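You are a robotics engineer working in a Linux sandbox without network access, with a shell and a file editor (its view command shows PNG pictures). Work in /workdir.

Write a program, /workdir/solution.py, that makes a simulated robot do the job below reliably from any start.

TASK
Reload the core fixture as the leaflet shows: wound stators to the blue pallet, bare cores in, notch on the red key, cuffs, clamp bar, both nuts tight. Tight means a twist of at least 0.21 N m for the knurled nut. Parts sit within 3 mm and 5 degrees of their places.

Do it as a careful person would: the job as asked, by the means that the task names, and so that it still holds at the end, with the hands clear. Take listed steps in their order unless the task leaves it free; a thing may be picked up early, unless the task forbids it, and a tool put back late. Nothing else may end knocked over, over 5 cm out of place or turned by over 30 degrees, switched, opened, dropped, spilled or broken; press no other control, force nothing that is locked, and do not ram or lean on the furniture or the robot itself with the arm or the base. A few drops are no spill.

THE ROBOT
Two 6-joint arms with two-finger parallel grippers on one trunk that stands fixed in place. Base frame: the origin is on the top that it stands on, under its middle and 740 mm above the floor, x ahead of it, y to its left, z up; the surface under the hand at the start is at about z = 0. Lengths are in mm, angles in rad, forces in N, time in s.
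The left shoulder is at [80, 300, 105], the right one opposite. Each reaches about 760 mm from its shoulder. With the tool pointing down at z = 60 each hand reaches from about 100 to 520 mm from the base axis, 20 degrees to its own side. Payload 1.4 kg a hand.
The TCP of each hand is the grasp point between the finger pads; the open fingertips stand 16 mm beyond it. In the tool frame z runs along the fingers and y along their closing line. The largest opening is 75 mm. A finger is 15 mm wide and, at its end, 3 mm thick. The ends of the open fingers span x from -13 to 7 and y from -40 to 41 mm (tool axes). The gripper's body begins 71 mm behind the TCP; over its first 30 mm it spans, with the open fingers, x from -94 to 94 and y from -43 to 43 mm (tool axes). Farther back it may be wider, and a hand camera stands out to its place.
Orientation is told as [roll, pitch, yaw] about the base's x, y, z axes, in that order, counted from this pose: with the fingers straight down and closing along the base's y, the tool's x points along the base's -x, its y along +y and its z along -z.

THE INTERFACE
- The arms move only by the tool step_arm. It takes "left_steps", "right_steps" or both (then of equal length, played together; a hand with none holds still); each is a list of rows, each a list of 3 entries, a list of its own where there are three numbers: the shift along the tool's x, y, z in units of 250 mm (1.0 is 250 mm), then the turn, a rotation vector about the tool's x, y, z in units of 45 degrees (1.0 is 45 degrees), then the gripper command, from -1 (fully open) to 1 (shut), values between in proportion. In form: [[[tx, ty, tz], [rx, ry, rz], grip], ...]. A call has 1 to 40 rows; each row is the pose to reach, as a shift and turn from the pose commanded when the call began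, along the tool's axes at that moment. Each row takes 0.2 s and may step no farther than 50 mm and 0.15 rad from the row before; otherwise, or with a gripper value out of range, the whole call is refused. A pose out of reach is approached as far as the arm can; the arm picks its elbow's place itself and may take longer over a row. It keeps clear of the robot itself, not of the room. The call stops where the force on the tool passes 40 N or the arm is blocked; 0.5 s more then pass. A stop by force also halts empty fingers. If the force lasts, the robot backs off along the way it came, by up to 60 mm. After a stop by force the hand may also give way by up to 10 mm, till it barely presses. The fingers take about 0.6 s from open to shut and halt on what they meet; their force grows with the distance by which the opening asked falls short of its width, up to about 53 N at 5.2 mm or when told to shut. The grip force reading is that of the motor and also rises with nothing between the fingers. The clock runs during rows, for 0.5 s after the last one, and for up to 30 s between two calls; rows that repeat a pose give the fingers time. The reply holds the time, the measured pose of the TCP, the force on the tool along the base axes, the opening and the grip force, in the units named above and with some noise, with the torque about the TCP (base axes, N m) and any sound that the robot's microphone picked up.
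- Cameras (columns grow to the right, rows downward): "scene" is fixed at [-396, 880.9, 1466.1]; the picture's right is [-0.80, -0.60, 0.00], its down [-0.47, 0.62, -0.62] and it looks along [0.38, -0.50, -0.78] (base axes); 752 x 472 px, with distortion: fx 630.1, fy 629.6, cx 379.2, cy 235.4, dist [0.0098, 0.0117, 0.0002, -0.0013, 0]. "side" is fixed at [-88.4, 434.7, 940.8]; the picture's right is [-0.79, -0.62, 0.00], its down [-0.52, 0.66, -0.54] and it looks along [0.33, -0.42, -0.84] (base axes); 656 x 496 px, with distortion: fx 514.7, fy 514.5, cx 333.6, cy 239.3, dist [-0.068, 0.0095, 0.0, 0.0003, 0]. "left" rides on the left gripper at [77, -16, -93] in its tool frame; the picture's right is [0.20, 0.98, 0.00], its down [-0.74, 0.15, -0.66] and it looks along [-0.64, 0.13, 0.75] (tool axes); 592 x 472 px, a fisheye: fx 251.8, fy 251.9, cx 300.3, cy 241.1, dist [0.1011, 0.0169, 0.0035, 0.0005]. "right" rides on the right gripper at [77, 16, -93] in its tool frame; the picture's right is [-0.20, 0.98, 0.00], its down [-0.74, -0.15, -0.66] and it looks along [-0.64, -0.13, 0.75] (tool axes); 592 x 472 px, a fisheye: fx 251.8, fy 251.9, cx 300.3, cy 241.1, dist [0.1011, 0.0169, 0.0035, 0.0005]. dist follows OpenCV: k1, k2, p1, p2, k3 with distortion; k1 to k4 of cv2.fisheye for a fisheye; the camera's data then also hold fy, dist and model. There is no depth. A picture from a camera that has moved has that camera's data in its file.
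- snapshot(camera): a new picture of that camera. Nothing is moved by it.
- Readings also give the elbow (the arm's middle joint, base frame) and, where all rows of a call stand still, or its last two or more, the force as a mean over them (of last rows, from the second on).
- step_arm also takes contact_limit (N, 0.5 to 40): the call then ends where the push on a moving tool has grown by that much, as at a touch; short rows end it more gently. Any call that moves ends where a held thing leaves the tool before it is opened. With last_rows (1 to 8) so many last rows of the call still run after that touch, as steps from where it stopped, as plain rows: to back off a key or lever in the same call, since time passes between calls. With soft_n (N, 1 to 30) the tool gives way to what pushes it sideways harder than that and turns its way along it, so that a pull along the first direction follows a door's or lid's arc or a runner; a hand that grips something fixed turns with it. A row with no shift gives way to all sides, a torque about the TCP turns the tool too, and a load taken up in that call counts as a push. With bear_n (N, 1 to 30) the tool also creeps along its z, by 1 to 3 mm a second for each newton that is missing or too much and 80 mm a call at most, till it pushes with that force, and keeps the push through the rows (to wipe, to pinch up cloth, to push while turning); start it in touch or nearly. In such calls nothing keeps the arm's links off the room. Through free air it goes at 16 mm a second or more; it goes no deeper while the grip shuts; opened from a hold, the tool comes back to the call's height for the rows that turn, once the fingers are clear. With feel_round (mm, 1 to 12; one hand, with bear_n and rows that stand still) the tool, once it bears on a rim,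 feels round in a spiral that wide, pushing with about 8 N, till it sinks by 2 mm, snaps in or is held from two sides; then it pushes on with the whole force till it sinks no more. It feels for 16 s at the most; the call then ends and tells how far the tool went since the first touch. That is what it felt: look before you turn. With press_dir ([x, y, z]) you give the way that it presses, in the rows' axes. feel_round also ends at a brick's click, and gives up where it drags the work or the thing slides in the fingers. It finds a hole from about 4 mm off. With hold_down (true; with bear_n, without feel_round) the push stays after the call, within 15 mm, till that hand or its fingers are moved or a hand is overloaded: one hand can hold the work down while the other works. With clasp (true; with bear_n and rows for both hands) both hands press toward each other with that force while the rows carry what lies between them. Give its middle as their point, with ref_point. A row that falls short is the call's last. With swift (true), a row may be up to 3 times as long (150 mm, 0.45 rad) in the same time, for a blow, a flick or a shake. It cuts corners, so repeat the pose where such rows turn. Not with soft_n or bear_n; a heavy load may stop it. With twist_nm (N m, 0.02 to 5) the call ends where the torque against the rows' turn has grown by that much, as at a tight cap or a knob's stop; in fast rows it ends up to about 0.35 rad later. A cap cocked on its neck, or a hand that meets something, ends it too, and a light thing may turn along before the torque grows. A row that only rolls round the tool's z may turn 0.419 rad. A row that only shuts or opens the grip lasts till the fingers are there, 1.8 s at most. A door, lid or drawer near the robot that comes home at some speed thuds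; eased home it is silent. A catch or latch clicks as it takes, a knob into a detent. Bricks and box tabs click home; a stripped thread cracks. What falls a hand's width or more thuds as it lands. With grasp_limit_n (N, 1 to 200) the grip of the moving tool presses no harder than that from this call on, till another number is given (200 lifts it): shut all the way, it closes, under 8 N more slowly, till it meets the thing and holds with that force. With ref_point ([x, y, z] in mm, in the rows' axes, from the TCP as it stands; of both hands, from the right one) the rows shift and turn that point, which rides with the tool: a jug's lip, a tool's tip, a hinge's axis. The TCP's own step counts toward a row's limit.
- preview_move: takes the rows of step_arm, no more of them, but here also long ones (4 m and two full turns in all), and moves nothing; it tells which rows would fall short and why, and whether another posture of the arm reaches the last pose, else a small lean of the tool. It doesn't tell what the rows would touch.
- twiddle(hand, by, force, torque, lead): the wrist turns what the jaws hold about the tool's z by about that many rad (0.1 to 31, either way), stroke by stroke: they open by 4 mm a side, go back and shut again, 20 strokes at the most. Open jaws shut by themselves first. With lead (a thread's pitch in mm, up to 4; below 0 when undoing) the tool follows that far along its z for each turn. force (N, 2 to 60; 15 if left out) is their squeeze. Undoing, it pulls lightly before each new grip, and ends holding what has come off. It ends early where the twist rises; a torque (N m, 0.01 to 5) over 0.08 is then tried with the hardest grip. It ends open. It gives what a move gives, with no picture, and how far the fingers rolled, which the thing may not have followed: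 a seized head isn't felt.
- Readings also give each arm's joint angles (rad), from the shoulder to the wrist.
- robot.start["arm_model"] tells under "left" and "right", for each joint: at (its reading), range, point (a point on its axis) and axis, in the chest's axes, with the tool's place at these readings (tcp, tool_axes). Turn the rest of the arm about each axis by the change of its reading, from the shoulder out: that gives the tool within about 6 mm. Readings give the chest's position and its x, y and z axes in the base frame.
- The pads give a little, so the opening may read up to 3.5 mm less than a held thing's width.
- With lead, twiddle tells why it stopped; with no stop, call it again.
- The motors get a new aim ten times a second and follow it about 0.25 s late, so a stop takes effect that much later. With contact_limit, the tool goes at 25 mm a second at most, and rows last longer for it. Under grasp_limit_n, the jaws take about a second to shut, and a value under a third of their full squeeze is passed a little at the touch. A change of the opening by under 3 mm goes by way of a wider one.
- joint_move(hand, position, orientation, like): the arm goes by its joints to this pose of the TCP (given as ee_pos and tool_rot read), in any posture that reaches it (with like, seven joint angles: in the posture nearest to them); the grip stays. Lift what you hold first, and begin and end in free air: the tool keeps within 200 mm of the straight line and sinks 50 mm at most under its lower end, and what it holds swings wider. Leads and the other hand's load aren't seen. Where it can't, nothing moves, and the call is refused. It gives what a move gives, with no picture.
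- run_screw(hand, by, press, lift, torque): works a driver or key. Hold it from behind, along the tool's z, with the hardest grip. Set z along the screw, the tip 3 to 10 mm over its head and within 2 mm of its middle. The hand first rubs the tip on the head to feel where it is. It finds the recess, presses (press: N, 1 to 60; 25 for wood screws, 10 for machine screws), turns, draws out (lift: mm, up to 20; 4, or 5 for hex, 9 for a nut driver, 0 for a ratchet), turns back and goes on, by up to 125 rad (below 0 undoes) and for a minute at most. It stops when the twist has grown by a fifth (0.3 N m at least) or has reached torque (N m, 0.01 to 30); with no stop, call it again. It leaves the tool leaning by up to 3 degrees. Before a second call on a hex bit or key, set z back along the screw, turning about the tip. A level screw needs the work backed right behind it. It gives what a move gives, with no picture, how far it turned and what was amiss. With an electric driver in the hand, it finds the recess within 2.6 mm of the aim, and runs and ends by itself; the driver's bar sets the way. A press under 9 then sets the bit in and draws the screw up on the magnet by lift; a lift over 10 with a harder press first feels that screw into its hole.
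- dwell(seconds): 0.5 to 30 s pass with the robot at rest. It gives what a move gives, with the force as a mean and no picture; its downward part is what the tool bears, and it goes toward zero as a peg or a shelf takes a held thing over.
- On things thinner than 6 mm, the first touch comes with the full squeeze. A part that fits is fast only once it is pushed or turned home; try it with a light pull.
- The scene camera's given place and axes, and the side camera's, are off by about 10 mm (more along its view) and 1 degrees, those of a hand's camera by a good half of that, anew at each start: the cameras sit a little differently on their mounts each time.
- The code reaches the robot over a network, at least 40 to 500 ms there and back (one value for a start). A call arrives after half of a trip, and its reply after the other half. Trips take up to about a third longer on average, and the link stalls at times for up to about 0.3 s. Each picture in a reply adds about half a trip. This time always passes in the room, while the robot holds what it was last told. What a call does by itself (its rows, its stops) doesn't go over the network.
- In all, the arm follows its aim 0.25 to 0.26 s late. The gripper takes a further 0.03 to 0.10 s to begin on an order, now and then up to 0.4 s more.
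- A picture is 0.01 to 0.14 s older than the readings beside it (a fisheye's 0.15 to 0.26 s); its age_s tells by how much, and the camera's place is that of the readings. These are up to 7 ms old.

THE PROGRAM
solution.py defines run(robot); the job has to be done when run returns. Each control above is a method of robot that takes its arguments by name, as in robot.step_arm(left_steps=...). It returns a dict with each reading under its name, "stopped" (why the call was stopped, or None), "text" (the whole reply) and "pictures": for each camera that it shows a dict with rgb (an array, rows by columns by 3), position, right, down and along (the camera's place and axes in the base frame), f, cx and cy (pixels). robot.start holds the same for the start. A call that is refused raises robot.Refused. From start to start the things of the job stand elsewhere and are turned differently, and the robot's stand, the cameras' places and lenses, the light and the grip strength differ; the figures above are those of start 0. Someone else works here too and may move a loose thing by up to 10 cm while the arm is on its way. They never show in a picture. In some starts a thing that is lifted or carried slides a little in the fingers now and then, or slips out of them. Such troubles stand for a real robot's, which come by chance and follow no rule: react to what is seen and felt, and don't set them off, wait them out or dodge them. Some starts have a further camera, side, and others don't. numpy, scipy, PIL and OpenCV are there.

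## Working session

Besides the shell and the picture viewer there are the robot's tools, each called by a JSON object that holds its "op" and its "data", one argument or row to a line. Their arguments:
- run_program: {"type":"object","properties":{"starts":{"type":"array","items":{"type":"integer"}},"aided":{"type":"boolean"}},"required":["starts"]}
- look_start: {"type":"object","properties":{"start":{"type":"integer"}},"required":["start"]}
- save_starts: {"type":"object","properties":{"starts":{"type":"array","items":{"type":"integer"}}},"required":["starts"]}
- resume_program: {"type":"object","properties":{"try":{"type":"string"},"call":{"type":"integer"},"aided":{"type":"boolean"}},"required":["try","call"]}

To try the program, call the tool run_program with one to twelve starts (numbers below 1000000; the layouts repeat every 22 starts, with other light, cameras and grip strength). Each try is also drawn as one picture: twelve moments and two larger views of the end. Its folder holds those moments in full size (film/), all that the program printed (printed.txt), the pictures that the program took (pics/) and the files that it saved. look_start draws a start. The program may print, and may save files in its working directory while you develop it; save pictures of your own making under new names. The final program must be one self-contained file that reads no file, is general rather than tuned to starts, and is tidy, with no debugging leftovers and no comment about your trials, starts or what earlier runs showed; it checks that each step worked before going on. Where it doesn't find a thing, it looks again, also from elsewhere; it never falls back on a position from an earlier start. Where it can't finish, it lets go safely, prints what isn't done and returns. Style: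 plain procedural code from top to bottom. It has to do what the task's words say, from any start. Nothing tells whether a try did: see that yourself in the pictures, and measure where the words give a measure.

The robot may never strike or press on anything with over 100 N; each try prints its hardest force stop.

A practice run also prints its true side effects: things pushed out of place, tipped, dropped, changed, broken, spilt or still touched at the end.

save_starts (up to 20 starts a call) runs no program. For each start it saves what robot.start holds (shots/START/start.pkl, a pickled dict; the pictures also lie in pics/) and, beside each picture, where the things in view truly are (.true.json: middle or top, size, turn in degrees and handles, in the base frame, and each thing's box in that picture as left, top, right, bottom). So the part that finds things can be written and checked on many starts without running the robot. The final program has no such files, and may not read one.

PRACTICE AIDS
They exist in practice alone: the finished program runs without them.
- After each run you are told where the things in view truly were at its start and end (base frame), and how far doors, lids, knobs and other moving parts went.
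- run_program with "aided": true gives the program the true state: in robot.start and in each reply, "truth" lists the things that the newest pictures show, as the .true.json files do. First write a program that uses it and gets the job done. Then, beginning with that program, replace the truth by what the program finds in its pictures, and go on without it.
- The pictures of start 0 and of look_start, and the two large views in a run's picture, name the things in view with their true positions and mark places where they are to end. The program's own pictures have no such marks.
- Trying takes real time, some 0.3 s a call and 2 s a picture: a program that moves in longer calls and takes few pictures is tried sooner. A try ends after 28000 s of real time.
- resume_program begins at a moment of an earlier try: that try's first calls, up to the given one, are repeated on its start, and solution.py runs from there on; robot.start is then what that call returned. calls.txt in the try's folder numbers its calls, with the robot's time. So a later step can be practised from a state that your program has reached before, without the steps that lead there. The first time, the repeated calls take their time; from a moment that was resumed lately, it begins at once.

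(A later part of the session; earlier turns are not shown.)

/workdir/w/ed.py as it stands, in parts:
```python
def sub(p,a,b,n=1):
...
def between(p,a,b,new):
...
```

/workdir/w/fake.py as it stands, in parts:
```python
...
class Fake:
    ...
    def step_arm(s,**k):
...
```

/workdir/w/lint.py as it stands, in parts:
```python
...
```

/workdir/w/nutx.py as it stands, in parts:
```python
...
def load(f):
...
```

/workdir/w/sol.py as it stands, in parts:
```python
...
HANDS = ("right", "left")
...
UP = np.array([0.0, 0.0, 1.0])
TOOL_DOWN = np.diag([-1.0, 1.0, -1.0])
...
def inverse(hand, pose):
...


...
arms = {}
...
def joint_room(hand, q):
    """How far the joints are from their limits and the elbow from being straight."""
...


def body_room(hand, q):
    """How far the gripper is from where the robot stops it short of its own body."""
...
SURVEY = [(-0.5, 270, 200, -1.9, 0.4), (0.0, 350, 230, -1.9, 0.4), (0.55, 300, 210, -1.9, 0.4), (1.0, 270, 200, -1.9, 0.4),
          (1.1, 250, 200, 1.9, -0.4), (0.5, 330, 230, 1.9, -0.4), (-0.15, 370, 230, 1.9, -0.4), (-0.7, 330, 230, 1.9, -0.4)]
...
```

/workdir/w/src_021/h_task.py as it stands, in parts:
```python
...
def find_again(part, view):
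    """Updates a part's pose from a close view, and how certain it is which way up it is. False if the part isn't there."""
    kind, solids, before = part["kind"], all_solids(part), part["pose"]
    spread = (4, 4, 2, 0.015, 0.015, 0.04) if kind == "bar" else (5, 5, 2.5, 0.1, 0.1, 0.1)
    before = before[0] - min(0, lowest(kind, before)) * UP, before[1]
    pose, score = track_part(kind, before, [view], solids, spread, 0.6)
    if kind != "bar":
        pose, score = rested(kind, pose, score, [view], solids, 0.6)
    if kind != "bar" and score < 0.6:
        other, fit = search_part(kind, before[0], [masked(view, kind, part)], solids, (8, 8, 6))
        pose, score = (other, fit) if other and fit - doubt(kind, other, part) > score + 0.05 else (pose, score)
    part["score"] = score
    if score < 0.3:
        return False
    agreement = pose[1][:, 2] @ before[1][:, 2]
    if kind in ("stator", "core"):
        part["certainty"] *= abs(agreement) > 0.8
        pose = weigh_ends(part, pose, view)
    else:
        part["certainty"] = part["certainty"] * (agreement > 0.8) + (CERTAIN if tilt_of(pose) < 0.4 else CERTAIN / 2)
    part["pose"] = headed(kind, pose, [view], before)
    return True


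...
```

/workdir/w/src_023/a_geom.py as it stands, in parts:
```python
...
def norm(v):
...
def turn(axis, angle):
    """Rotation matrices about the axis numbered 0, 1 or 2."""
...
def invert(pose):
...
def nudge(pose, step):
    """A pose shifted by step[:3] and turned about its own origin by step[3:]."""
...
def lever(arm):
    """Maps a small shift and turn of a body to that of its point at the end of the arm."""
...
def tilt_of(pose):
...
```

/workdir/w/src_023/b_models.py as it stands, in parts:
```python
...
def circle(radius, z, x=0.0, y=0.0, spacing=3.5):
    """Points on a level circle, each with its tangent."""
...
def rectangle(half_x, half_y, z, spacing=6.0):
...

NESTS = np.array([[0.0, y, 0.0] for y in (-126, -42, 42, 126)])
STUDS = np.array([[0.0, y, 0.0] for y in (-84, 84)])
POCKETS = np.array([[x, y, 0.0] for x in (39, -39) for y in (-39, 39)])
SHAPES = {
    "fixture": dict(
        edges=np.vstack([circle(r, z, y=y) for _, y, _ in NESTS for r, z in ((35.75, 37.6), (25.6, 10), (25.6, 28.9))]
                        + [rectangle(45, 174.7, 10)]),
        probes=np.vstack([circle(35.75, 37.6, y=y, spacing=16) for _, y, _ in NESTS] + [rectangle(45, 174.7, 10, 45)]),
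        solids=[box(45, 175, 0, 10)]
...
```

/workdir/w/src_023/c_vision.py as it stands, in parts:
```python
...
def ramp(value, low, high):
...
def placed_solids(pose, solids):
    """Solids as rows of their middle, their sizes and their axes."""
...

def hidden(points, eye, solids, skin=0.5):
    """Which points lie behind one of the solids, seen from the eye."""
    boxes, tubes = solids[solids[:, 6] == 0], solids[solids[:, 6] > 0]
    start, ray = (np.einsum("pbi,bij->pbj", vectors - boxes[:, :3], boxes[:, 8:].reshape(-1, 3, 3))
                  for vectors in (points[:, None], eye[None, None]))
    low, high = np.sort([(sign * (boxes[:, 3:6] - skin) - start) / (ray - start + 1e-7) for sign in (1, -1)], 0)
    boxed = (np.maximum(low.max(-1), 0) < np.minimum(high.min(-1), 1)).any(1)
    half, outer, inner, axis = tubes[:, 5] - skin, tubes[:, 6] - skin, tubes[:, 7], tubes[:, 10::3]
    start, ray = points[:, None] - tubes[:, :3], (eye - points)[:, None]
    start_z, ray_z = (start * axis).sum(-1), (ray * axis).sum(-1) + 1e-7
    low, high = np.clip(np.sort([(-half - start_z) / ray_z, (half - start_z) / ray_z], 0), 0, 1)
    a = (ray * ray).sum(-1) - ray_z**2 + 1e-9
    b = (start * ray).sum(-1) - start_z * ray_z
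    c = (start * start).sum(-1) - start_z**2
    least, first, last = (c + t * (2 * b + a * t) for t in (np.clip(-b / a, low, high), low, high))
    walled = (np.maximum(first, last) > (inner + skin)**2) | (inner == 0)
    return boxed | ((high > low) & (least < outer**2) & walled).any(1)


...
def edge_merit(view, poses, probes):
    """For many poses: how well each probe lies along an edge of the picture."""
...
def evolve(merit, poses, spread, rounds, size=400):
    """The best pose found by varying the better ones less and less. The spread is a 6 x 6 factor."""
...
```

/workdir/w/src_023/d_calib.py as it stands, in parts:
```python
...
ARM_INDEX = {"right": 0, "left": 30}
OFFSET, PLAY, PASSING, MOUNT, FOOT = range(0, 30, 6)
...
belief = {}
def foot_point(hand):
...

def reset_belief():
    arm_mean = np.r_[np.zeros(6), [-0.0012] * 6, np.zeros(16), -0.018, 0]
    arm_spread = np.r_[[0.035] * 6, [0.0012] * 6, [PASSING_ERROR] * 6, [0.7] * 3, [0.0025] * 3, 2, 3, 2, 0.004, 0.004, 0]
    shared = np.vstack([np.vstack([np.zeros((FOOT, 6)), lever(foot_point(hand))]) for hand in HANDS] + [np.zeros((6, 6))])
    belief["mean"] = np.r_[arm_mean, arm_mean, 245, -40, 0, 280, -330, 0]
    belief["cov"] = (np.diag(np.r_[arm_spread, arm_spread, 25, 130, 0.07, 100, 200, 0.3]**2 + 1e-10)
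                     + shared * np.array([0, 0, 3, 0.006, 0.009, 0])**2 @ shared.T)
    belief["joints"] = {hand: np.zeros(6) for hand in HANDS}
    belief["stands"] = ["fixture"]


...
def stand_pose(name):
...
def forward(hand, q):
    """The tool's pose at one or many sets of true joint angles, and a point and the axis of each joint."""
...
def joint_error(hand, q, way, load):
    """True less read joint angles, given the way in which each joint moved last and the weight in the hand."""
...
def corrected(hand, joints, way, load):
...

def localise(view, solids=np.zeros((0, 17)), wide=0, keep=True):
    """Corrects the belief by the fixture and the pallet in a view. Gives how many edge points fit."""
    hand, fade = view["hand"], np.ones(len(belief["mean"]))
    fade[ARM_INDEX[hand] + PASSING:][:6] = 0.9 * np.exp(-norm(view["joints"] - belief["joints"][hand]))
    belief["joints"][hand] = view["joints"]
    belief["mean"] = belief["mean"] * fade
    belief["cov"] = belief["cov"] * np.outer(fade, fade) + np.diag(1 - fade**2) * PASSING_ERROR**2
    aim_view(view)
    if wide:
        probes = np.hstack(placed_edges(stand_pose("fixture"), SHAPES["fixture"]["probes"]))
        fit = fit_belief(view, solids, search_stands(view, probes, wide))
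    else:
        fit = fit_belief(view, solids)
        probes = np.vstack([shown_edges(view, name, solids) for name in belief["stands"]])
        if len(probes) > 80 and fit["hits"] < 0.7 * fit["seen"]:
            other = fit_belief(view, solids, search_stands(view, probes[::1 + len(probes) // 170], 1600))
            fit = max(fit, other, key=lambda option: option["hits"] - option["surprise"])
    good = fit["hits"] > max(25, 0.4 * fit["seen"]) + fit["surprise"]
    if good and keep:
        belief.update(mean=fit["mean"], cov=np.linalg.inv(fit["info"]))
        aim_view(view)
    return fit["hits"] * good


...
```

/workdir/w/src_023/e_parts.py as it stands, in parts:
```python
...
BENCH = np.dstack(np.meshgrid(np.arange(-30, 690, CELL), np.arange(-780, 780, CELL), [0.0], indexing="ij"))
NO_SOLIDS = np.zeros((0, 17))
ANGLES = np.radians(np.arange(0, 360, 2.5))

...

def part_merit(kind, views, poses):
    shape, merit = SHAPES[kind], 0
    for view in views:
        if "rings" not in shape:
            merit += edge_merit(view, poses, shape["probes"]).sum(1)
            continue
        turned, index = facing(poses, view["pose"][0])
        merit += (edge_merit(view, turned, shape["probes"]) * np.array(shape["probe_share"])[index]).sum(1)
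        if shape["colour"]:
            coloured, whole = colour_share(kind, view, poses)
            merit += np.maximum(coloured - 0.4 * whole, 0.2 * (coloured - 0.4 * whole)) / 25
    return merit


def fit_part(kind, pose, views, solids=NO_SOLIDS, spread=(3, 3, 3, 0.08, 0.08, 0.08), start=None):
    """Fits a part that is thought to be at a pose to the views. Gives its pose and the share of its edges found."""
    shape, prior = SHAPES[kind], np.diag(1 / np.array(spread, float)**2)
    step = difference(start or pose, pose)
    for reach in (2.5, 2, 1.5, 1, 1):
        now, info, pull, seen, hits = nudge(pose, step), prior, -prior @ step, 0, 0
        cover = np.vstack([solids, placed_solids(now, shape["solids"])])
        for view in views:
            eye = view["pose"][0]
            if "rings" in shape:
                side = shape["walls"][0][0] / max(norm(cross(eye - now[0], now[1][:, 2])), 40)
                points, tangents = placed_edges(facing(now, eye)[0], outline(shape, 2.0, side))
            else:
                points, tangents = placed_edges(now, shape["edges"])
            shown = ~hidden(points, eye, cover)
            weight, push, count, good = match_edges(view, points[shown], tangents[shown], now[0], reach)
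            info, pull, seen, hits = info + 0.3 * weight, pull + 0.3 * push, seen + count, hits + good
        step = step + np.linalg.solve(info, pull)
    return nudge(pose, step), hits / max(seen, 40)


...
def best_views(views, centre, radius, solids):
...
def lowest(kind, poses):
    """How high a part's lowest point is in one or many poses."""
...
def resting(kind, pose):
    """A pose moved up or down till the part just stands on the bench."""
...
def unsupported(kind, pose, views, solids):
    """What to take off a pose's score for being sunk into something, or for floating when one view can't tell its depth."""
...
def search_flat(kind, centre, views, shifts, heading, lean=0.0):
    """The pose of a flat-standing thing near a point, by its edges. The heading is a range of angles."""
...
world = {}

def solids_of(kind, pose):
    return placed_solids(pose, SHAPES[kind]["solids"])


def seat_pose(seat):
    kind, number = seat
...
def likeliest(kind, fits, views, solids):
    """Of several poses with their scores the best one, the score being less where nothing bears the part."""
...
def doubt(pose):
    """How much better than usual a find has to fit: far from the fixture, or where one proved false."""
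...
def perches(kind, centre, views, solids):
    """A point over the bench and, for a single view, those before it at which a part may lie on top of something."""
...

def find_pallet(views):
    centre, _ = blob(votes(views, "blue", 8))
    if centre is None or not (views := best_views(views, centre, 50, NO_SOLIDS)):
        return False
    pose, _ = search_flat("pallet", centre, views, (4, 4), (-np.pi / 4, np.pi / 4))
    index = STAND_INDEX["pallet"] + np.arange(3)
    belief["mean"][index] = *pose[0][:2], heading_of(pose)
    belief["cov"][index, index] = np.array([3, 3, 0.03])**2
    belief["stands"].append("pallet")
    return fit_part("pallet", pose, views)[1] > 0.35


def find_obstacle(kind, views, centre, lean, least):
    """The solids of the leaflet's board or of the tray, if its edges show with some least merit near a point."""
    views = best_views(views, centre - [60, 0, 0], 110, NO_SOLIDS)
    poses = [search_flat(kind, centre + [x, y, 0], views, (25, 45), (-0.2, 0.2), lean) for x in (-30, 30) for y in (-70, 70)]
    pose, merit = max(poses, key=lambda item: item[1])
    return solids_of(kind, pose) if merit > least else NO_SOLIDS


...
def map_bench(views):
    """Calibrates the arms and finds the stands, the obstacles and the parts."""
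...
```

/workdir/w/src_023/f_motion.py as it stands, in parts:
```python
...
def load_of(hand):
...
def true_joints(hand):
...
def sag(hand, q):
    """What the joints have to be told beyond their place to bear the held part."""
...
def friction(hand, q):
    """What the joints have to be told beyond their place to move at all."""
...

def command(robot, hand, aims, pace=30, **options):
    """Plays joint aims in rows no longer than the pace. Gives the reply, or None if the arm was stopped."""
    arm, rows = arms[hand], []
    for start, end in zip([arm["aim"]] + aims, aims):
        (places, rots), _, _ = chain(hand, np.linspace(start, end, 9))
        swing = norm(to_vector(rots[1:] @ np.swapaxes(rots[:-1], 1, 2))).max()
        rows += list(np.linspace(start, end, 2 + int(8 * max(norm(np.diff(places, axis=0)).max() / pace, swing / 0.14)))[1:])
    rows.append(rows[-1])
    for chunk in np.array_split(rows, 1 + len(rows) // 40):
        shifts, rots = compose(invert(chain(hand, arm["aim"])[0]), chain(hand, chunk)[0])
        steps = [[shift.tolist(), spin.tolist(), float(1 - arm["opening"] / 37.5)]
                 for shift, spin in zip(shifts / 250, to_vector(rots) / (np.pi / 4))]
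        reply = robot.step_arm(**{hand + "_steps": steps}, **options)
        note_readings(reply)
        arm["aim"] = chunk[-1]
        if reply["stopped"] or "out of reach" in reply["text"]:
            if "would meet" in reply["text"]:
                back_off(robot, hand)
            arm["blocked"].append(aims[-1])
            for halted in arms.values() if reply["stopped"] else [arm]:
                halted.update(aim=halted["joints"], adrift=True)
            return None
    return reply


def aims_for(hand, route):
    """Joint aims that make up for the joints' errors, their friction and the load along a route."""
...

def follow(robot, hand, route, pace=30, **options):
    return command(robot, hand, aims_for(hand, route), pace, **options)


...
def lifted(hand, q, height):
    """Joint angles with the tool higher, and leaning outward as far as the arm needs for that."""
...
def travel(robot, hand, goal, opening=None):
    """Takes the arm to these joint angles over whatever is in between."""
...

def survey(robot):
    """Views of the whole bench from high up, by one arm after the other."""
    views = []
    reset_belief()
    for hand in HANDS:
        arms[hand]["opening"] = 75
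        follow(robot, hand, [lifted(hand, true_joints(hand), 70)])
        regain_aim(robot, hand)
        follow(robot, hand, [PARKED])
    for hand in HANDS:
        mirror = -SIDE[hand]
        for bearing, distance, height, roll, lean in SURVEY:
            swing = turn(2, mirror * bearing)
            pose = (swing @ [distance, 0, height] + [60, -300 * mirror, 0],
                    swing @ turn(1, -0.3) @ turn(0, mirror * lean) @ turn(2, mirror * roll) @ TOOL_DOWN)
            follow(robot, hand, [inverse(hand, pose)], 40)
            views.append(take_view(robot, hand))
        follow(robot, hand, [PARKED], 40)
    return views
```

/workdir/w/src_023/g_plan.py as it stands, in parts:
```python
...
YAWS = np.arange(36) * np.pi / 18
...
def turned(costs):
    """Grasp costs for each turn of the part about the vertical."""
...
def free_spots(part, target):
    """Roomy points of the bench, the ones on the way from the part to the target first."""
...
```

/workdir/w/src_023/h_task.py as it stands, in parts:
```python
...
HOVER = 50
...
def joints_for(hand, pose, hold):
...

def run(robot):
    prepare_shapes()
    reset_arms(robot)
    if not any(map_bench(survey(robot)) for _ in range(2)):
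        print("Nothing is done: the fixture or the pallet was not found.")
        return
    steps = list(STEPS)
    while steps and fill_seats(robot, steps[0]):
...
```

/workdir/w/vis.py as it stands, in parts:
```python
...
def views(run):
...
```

```bash
cd /workdir/w; awk 'length>120{print FILENAME":"FNR": "$0}' ../src/*.py | sed 's#../src/##'
```

```text
b_models.py:45:         edges=np.vstack([circle(r, z, x, y, 5) for x, y, _ in POCKETS for r, z in ((31.85, 27.4), (26.3, 19.6), (25.8, 7.7))]
b_models.py:104:                       + [rod for y in (-300, 300) for rod in ((55, y, 36, 60, y, 90, 58), (60, y - 72, 36, 60, y + 72, 36, 41))],
b_models.py:108: FINGER_PARTS = (np.array([(9.6, 0, 14.5), (9.6, 2, 14.5), (-1.4, 0, 14.5), (-1.4, 2, 14.5), (9.6, 0, -14.5), (9.6, 7, -14.5),
b_models.py:115:                 BOTH_EDGES + [[(9.9, 1, 13.2), (10, 5.8, -14.5), (10, 19.4, -47.6)], [(9, 21.8, -49.6), (8.5, 22.5, -63.6)]])
c_vision.py:66:         brass=np.maximum(ramp(yellow, 0.24, 0.4) * ramp(0.65 * yellow - red, 0, 0.08) * ramp(red, -0.08, 0), 0.45 * glare),
d_calib.py:21:     arm_spread = np.r_[[0.035] * 6, [0.0012] * 6, [PASSING_ERROR] * 6, [0.7] * 3, [0.0025] * 3, 2, 3, 2, 0.004, 0.004, 0]
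d_calib.py:22:     shared = np.vstack([np.vstack([np.zeros((FOOT, 6)), lever(foot_point(hand))]) for hand in HANDS] + [np.zeros((6, 6))])
d_calib.py:78:     view["tool"], view["points"], view["axes"] = forward(hand, corrected(hand, view["joints"], view["way"], view["load"]))
d_calib.py:103:     poses = nudge((np.zeros(3), np.eye(3)), np.random.default_rng(0).normal(size=(32000, 6)) * [1, 1, 1, 0, 0, 0] @ factor.T)
d_calib.py:104:     (shift, _), _ = evolve(lambda poses: edge_merit(view, poses, edges[::2]).sum(1), poses, np.diag([1.5] * 3 + [0] * 3), 6)
d_calib.py:116:     cover = np.vstack([solids] + [placed_solids(stand_pose(other), SHAPES[other]["solids"]) for other in belief["stands"]])
d_calib.py:123:     """The middle of some edge points and its pose in the camera's frame, searched as far as the belief leaves it open."""
d_calib.py:129:     pose, _ = evolve(lambda poses: edge_merit(view, poses, probes).sum(1), poses, np.diag(spread), 7, min(400, count // 8))
e_parts.py:211:     return np.vstack([(circle(outer, z + sign * half, spacing=16) if outer else rectangle(x, y, z + sign * half, 16))[:, :3]
e_parts.py:231:     poses = centre + random.normal(size=(count, 3)) * [3, 3, 1], turn(2, random.uniform(0, 2 * np.pi, count)) @ turn(1, tilt)
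e_parts.py:237:     """What to take off a pose's score for being sunk into something, or for floating when one view can't tell its depth."""
e_parts.py:246:         if tilts[0] <= tilt <= tilts[1] and (abs(tilt - tilt_of(best[1])) < 0.4 or best[0] < 0.65 or tilt_of(best[1]) > 0.4):
e_parts.py:399:     return [[search_part(kind, point, views, solids) for point in perches(kind, centre, views, solids)] for centre in centres]
e_parts.py:409:     best = [(pose, score - doubt(pose)) for pose, score in (likeliest(kind, fits, views, solids) for fits in found) if pose]
e_parts.py:433:     poses = [search_flat(kind, centre + [x, y, 0], views, (25, 45), (-0.2, 0.2), lean) for x in (-30, 30) for y in (-70, 70)]
e_parts.py:475:         world["fixed"] = np.vstack([world["fixed"], find_obstacle(kind, views, stand_pose("fixture")[0] + offset, lean, least)])
f_motion.py:74:         reply = robot.step_arm(**{hand + "_steps": [[(shift @ rot / 250).tolist(), [0, 0, 0], 1 - arm["opening"] / 37.5]]})
f_motion.py:86:         rows += list(np.linspace(start, end, 2 + int(8 * max(norm(np.diff(places, axis=0)).max() / pace, swing / 0.14)))[1:])
f_motion.py:110:         aims.append(end - joint_error(hand, end, arm["way"], load_of(hand)) + friction(hand, end) * arm["way"] + sag(hand, end))
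f_motion.py:135:         if not command(robot, hand, [before + step + np.sign(step) * push * friction(hand, before) + sag(hand, before)]):
f_motion.py:184:     steps = np.vstack([np.linspace(a, b, 2 + int(abs(b - a) @ [12, 12, 10, 7, 5, 4]))[1:] for a, b in zip(route, route[1:])])
f_motion.py:236:     localise(view, np.vstack([held] + [solids_of(part["kind"], part["pose"]) for part in world["parts"] if not part["hand"]]))
f_motion.py:244: SURVEY = [(-0.5, 270, 200, -1.9, 0.4), (0.0, 350, 230, -1.9, 0.4), (0.55, 300, 210, -1.9, 0.4), (1.0, 270, 200, -1.9, 0.4),
f_motion.py:245:           (1.1, 250, 200, 1.9, -0.4), (0.5, 330, 230, 1.9, -0.4), (-0.15, 370, 230, 1.9, -0.4), (-0.7, 330, 230, 1.9, -0.4)]
g_plan.py:36:     return costs + np.exp(np.minimum(4 - floor, 30) / 2.5) + 3 * ramp(-room, -0.3, -0.05)**2 + 4 * (1 + tools[1][..., 2, 2])
g_plan.py:107:     return dict(part=part, hand=hand, hold=invert((position[yaw, pitch], rot[yaw, pitch])), goal=goal, seat=seat, cost=cost)
g_plan.py:162:     """Grasp costs for a part where it lies, maybe with solids added. A settled hand would rather stay as it is turned."""
g_plan.py:209:     rots = [turn(2, yaw) @ turn(1, tilt) @ squared for yaw in YAWS[::2] for tilt in (0, -0.2, 0.2, -0.4, 0.4, -1.5, 1.5)]
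g_plan.py:210:     options = [resting(part["kind"], (spot, rot)) for spot in free_spots(dict(part, pose=pose), pose[0]) for rot in rots]
h_task.py:35:         fits += [search_part(kind, before[0], views, solids, (6, 6, 8), tilts) for tilts in ((0, 0.8), (0.8, 2.3), (2.3, np.pi))]
h_task.py:42:     """Looks at a part from three sides, its ends first, to learn how it lies. If it isn't there, forgets it and gives False."""
h_task.py:88:     before, tilts = (before[0] - min(0, lowest(kind, before)) * UP, before[1]), (tilt_of(before) - 0.6, tilt_of(before) + 0.6)
h_task.py:94:         pose, score = (other, fit) if other and fit - unsupported(kind, other, [view], solids) > score + 0.05 else (pose, score)
h_task.py:269:         if not travel(robot, hand, lifted(hand, joints_for(hand, (seat_pose(seat)[0], turn(2, headings[0])), hold), HOVER)):
h_task.py:343:     q = np.nan_to_num(joints_for(hand, nudge(goal, -3 * np.eye(6)[2]), arm["hold"]) - true_joints(hand)) + true_joints(hand)
h_task.py:352:     """Takes the held part to its seat and checks it there, or else stands it on the bench. True if it went as planned."""
h_task.py:416: STEPS = {"stator": "wound stators onto the pallet", "core": "bare cores into the fixture", "cuff": "cuffs onto the cores",
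```

```bash
cd /workdir/w; cat > e14.py <<'E'
from ed import *
B,C,D,E_,F,G,H='b_models.py c_vision.py d_calib.py e_parts.py f_motion.py g_plan.py h_task.py'.split()
sub(B,'''        edges=np.vstack([circle(r, z, x, y, 5) for x, y, _ in POCKETS for r, z in ((31.85, 27.4), (26.3, 19.6), (25.8, 7.7))]
                        + [rectangle(80.1, 80.1, 5.8)]),''','''        edges=np.vstack([circle(r, z, x, y, 5) for x, y, _ in POCKETS
                         for r, z in ((31.85, 27.4), (26.3, 19.6), (25.8, 7.7))] + [rectangle(80.1, 80.1, 5.8)]),''')
sub(B,'''                      + [rod for y in (-300, 300) for rod in ((55, y, 36, 60, y, 90, 58), (60, y - 72, 36, 60, y + 72, 36, 41))],
                      float)''','''                      + [rod for y in (-300, 300)
                         for rod in ((55, y, 36, 60, y, 90, 58), (60, y - 72, 36, 60, y + 72, 36, 41))], float)''')
sub(B,'''(-1.4, 2, 14.5), (9.6, 0, -14.5), (9.6, 7, -14.5),
                          (-29.4, 0, -14.5), (-29.4, 4, -14.5)]),''','''(-1.4, 2, 14.5),
                          (9.6, 0, -14.5), (9.6, 7, -14.5), (-29.4, 0, -14.5), (-29.4, 4, -14.5)]),''')
sub(B,'''(10, 19.4, -47.6)], [(9, 21.8''','''(10, 19.4, -47.6)],
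                              [(9, 21.8''')
sub(C,'''ramp(red, -0.08, 0), 0.45 * glare),''','''ramp(red, -0.08, 0),
                         0.45 * glare),''')
sub(D,'''[0.0025] * 3, 2, 3, 2, 0.004, 0.004, 0]''','''[0.0025] * 3,
                       2, 3, 2, 0.004, 0.004, 0]''')
sub(D,'''    shared = np.vstack([np.vstack([np.zeros((FOOT, 6)), lever(foot_point(hand))]) for hand in HANDS] + [np.zeros((6, 6))])
''','''    shared = np.zeros((66, 6))
    for hand in HANDS:
        shared[ARM_INDEX[hand] + FOOT:][:6] = lever(foot_point(hand))
''')
sub(D,'''def reset_belief():
''','''def reset_belief():
    """The belief before any view. Both feet share the error of the trunk's stand."""
''')
sub(D,'''    view["tool"], view["points"], view["axes"] = forward(hand, corrected(hand, view["joints"], view["way"], view["load"]))
''','''    q = corrected(hand, view["joints"], view["way"], view["load"])
    view["tool"], view["points"], view["axes"] = forward(hand, q)
''')
sub(D,'''    poses = nudge((np.zeros(3), np.eye(3)), np.random.default_rng(0).normal(size=(32000, 6)) * [1, 1, 1, 0, 0, 0] @ factor.T)
    (shift, _), _ = evolve(lambda poses: edge_merit(view, poses, edges[::2]).sum(1), poses, np.diag([1.5] * 3 + [0] * 3), 6)
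''','''    shifts = np.random.default_rng(0).normal(size=(32000, 6)) * [1, 1, 1, 0, 0, 0] @ factor.T
    (shift, _), _ = evolve(lambda poses: edge_merit(view, poses, edges[::2]).sum(1),
                           nudge((np.zeros(3), np.eye(3)), shifts), np.diag([1.5] * 3 + [0] * 3), 6)
''')
sub(D,'''    cover = np.vstack([solids] + [placed_solids(stand_pose(other), SHAPES[other]["solids"]) for other in belief["stands"]])
''','''    cover = np.vstack([solids] + [solids_of(other, stand_pose(other)) for other in belief["stands"]])
''')
sub(E_,'''def solids_of(kind, pose):
    return placed_solids(pose, SHAPES[kind]["solids"])


''','')
sub(C,'''def hidden(points''','''def solids_of(kind, pose):
    return placed_solids(pose, SHAPES[kind]["solids"])


def hidden(points''')
sub(E_,'''np.vstack([solids, placed_solids(now, shape["solids"])])''','''np.vstack([solids, solids_of(kind, now)])''')
sub(E_,'NO_SOLIDS = np.zeros((0, 17))\n','')
sub(B,'NESTS = np.array(','NO_SOLIDS = np.zeros((0, 17))\nNESTS = np.array(')
sub(D,'solids=np.zeros((0, 17)), wide','solids=NO_SOLIDS, wide')
sub(D,'''and its pose in the camera's frame, searched as far as the belief leaves it open."""''','''and its pose in the camera's frame, searched as widely as it is in doubt."""''')
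sub(D,'''    pose, _ = evolve(lambda poses: edge_merit(view, poses, probes).sum(1), poses, np.diag(spread), 7, min(400, count // 8))
''','''    pose, _ = evolve(lambda poses: edge_merit(view, poses, probes).sum(1),
                     poses, np.diag(spread), 7, min(400, count // 8))
''')
sub(E_,'''    return np.vstack([(circle(outer, z + sign * half, spacing=16) if outer else rectangle(x, y, z + sign * half, 16))[:, :3]
                      for _, _, z, x, y, half, outer, _ in SHAPES[kind]["solids"] for sign in (1, -1)])
''','''    return np.vstack([circle(outer, z + sign * half, spacing=16) if outer else rectangle(x, y, z + sign * half, 16)
                      for _, _, z, x, y, half, outer, _ in SHAPES[kind]["solids"] for sign in (1, -1)])[:, :3]
''')
sub(E_,'''    poses = centre + random.normal(size=(count, 3)) * [3, 3, 1], turn(2, random.uniform(0, 2 * np.pi, count)) @ turn(1, tilt)
''','''    poses = (centre + random.normal(size=(count, 3)) * [3, 3, 1],
             turn(2, random.uniform(0, 2 * np.pi, count)) @ turn(1, tilt))
''')
sub(E_,'''"""What to take off a pose's score for being sunk into something, or for floating when one view can't tell its depth."""''','''"""What to take off a pose's score for being sunk into something, or for floating if only one view shows it."""''')
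sub(E_,'''        if tilts[0] <= tilt <= tilts[1] and (abs(tilt - tilt_of(best[1])) < 0.4 or best[0] < 0.65 or tilt_of(best[1]) > 0.4):
''','''        unsure = best[0] < 0.65 or tilt_of(best[1]) > 0.4
        if tilts[0] <= tilt <= tilts[1] and (unsure or abs(tilt - tilt_of(best[1])) < 0.4):
''')
sub(E_,'''in perches(kind, centre, views, solids)] for centre in centres]''','''in perches(kind, centre, views, solids)]
            for centre in centres]''')
sub(E_,'''    best = [(pose, score - doubt(pose)) for pose, score in (likeliest(kind, fits, views, solids) for fits in found) if pose]
''','''    best = [likeliest(kind, fits, views, solids) for fits in found]
    best = [(pose, score - doubt(pose)) for pose, score in best if pose]
''')
sub(E_,'''    views = best_views(views, centre - [60, 0, 0], 110, NO_SOLIDS)
    poses = [search_flat(kind, centre + [x, y, 0], views, (25, 45), (-0.2, 0.2), lean) for x in (-30, 30) for y in (-70, 70)]
''','''    if not (views := best_views(views, centre - [60, 0, 0], 110, NO_SOLIDS)):
        return NO_SOLIDS
    poses = [search_flat(kind, centre + [x, y, 0], views, (25, 45), (-0.2, 0.2), lean)
             for x in (-30, 30) for y in (-70, 70)]
''')
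sub(E_,'''        world["fixed"] = np.vstack([world["fixed"], find_obstacle(kind, views, stand_pose("fixture")[0] + offset, lean, least)])
''','''        solids = find_obstacle(kind, views, stand_pose("fixture")[0] + offset, lean, least)
        world["fixed"] = np.vstack([world["fixed"], solids])
''')
sub(E_,'''def part_merit(kind, views, poses):
''','''def part_merit(kind, views, poses):
    """For many poses: how well a thing's edges and colour agree with the views."""
''')
sub(E_,'''def find_pallet(views):
''','''def find_pallet(views):
    """Adds the blue pallet to the belief. False if it isn't found."""
''')
sub(F,'''        reply = robot.step_arm(**{hand + "_steps": [[(shift @ rot / 250).tolist(), [0, 0, 0], 1 - arm["opening"] / 37.5]]})
''','''        row = [(shift @ rot / 250).tolist(), [0, 0, 0], 1 - arm["opening"] / 37.5]
        reply = robot.step_arm(**{hand + "_steps": [row]})
''')
sub(F,'''        rows += list(np.linspace(start, end, 2 + int(8 * max(norm(np.diff(places, axis=0)).max() / pace, swing / 0.14)))[1:])
''','''        stride = norm(np.diff(places, axis=0)).max()
        rows += list(np.linspace(start, end, 2 + int(8 * max(stride / pace, swing / 0.14)))[1:])
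''')
sub(F,'''def command(robot, hand, aims, pace=30, **options):
    """Plays joint aims in rows no longer than the pace. Gives the reply, or None if the arm was stopped."""
''','''def command(robot, hand, aims, pace=30):
    """Plays joint aims in rows no longer than the pace. Gives the reply, or None if the arm doesn't get there."""
    if np.isnan(aims).any():
        return None
''')
sub(F,'''steps}, **options)''','''steps})''')
sub(F,'''def follow(robot, hand, route, pace=30, **options):
    return command(robot, hand, aims_for(hand, route), pace, **options)''','''def follow(robot, hand, route, pace=30):
    return None if np.isnan(route).any() else command(robot, hand, aims_for(hand, route), pace)''')
sub(F,'''    if np.isnan(aims).any():
        return None
''','')
sub(F,'''or None if the arm doesn't get there."""''','''or None if the arm was stopped."""''')
sub(F,'''        aims.append(end - joint_error(hand, end, arm["way"], load_of(hand)) + friction(hand, end) * arm["way"] + sag(hand, end))
''','''        error = joint_error(hand, end, arm["way"], load_of(hand))
        aims.append(end - error + friction(hand, end) * arm["way"] + sag(hand, end))
''')
sub(F,'''        if not command(robot, hand, [before + step + np.sign(step) * push * friction(hand, before) + sag(hand, before)]):
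''','''        beyond = np.sign(step) * push * friction(hand, before) + sag(hand, before)
        if not command(robot, hand, [before + step + beyond]):
''')
sub(F,'''[12, 12, 10, 7, 5, 4]))[1:] for a, b in zip(route, route[1:])])''','''[12, 12, 10, 7, 5, 4]))[1:]
                       for a, b in zip(route, route[1:])])''')
sub(F,'''    localise(view, np.vstack([held] + [solids_of(part["kind"], part["pose"]) for part in world["parts"] if not part["hand"]]))
''','''    lying = [solids_of(part["kind"], part["pose"]) for part in world["parts"] if not part["hand"]]
    localise(view, np.vstack([held] + lying))
''')
between(F,'SURVEY = [','def survey','''SURVEY = [(-0.5, 270, 200, -1.9, 0.4), (0.0, 350, 230, -1.9, 0.4), (0.55, 300, 210, -1.9, 0.4),
          (1.0, 270, 200, -1.9, 0.4), (1.1, 250, 200, 1.9, -0.4), (0.5, 330, 230, 1.9, -0.4),
          (-0.15, 370, 230, 1.9, -0.4), (-0.7, 330, 230, 1.9, -0.4)]


''')
sub(F,'''def survey(robot):
    """Views of the whole bench from high up, by one arm after the other."""''','''def survey(robot, shift):
    """Views of the whole bench from high up, by one arm after the other. All bearings are shifted by an angle."""''')
sub(F,'swing = turn(2, mirror * bearing)','swing = turn(2, mirror * (bearing + shift))')
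sub(H,'map_bench(survey(robot)) for _ in range(2)','map_bench(survey(robot, shift)) for shift in (0, -0.15, -0.3)')
sub(G,'''    return costs + np.exp(np.minimum(4 - floor, 30) / 2.5) + 3 * ramp(-room, -0.3, -0.05)**2 + 4 * (1 + tools[1][..., 2, 2])
''','''    slant = 1 + tools[1][..., 2, 2]
    return costs + np.exp(np.minimum(4 - floor, 30) / 2.5) + 3 * ramp(-room, -0.3, -0.05)**2 + 4 * slant
''')
sub(G,'''    return dict(part=part, hand=hand, hold=invert((position[yaw, pitch], rot[yaw, pitch])), goal=goal, seat=seat, cost=cost)
''','''    hold = invert((position[yaw, pitch], rot[yaw, pitch]))
    return dict(part=part, hand=hand, hold=hold, goal=goal, seat=seat, cost=cost)
''')
sub(G,'''maybe with solids added. A settled hand would rather stay as it is turned."""''','''maybe with solids added. A settled hand would rather stay as it is."""''')
sub(G,'''    rots = [turn(2, yaw) @ turn(1, tilt) @ squared for yaw in YAWS[::2] for tilt in (0, -0.2, 0.2, -0.4, 0.4, -1.5, 1.5)]
    options = [resting(part["kind"], (spot, rot)) for spot in free_spots(dict(part, pose=pose), pose[0]) for rot in rots]
''','''    rots = [turn(2, yaw) @ turn(1, tilt) @ squared
            for yaw in YAWS[::2] for tilt in (0, -0.2, 0.2, -0.4, 0.4, -1.5, 1.5)]
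    spots = free_spots(dict(part, pose=pose), pose[0])
    options = [resting(part["kind"], (spot, rot)) for spot in spots for rot in rots]
''')
sub(H,'''(6, 6, 8), tilts) for tilts in ((0, 0.8), (0.8, 2.3), (2.3, np.pi))]''','''(6, 6, 8), tilts)
                 for tilts in ((0, 0.8), (0.8, 2.3), (2.3, np.pi))]''')
sub(H,'''to learn how it lies. If it isn't there, forgets it and gives False."""''','''to learn how it lies. Forgets it and gives False if it is gone."""''')
sub(H,'''    before, tilts = (before[0] - min(0, lowest(kind, before)) * UP, before[1]), (tilt_of(before) - 0.6, tilt_of(before) + 0.6)
''','''    before = before[0] - min(0, lowest(kind, before)) * UP, before[1]
    tilts = tilt_of(before) - 0.6, tilt_of(before) + 0.6
''')
sub(H,'''        pose, score = (other, fit) if other and fit - unsupported(kind, other, [view], solids) > score + 0.05 else (pose, score)
''','''        if other and fit - unsupported(kind, other, [view], solids) > score + 0.05:
            pose, score = other, fit
''')
sub(H,'''        if not travel(robot, hand, lifted(hand, joints_for(hand, (seat_pose(seat)[0], turn(2, headings[0])), hold), HOVER)):
''','''        q = joints_for(hand, (seat_pose(seat)[0], turn(2, headings[0])), hold)
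        if not travel(robot, hand, lifted(hand, q, HOVER)):
''')
sub(H,'''    q = np.nan_to_num(joints_for(hand, nudge(goal, -3 * np.eye(6)[2]), arm["hold"]) - true_joints(hand)) + true_joints(hand)
''','''    q = joints_for(hand, (goal[0] - 3 * UP, goal[1]), arm["hold"])
''')
sub(H,'''"""Takes the held part to its seat and checks it there, or else stands it on the bench. True if it went as planned."""''','''"""Takes the held part to its seat and checks it there, or else sets it down. True if it went as planned."""''')
sub(H,'''STEPS = {"stator": "wound stators onto the pallet", "core": "bare cores into the fixture", "cuff": "cuffs onto the cores",
         "bar":''','''STEPS = {"stator": "wound stators onto the pallet", "core": "bare cores into the fixture",
         "cuff": "cuffs onto the cores", "bar":''')
sub(H,'''def run(robot):
''','''def run(robot):
    """Maps the bench, then does the steps in their order, each only once the one before it is complete."""
''')
E
python e14.py; python build.py; awk 'length>120{print FILENAME":"FNR": "$0}' ../src/*.py | sed 's#../src/##'; python lint.py | grep -v "const _"; grep -n "options" ../src/f_motion.py; cp /tmp/fk/trace.txt /tmp/trace_old.txt; timeout 500 python fake.py 131 | tail -3; diff /tmp/trace_old.txt /tmp/fk/trace.txt | head
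```

```text
h_task.py:43:     """Looks at a part from three sides, its ends first, to learn how it lies. Forgets it and gives False if it is gone."""
unused fn run
no doc: []
blank runs 0
167:    options = np.vstack([inverse(hand, (position + height * upward, from_vector(-leans * axes[1]) @ rot)), q])
168:    return options[np.argmax(np.minimum(joint_room(hand, options), min(0.06, joint_room(hand, q))))]
The fixture is reloaded.
3542 rows
172c172
< [353] end 79s real 109s cpu
---
> [353] end 99s real 134s cpu
```

```bash
cd /workdir/w; python - <<'E'
from ed import *
sub('h_task.py','to learn how it lies. Forgets it and gives False if it is gone."""','to learn how it lies. False, and forgotten, if it is gone."""')
from dev import *
b,w,a=pickle.load(open('maps/L6.pkl','rb')); belief.update(b); world.update(w); arms.update(a)
q=np.full(6,np.nan); print(lifted('left',q,12), follow(None,'left',[lifted('left',q,12),q],6))
reset_belief()
for sh in (0,-.15,-.3):
  o=[]
  for bearing,distance,height,roll,lean in SURVEY:
    swing=turn(2,bearing+sh); pose=(swing@[distance,0,height]+[60,-300,0],swing@turn(1,-.3)@turn(0,lean)@turn(2,roll)@TOOL_DOWN); q=inverse('right',pose); o.append('%.2f/%.0f'%(joint_room('right',q),body_room('right',q)))
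  print(o)
E
python build.py; awk 'length>120' sol.py; cp sol.py ../solution.py; cp -r ../src src_024; wc ../solution.py
```

```text
[nan nan nan nan nan nan] None
['0.17/143', '0.10/191', '0.15/165', '0.15/143', '0.14/29', '0.10/183', '0.09/190', '0.09/182']
['0.17/143', '0.10/191', '0.15/165', '0.16/143', '0.14/47', '0.10/183', '0.09/190', '0.09/182']
['0.17/143', '0.10/191', '0.16/165', '0.16/143', '0.14/74', '0.10/183', '0.09/190', '0.09/182']
  2067  13166 101308 ../solution.py
```

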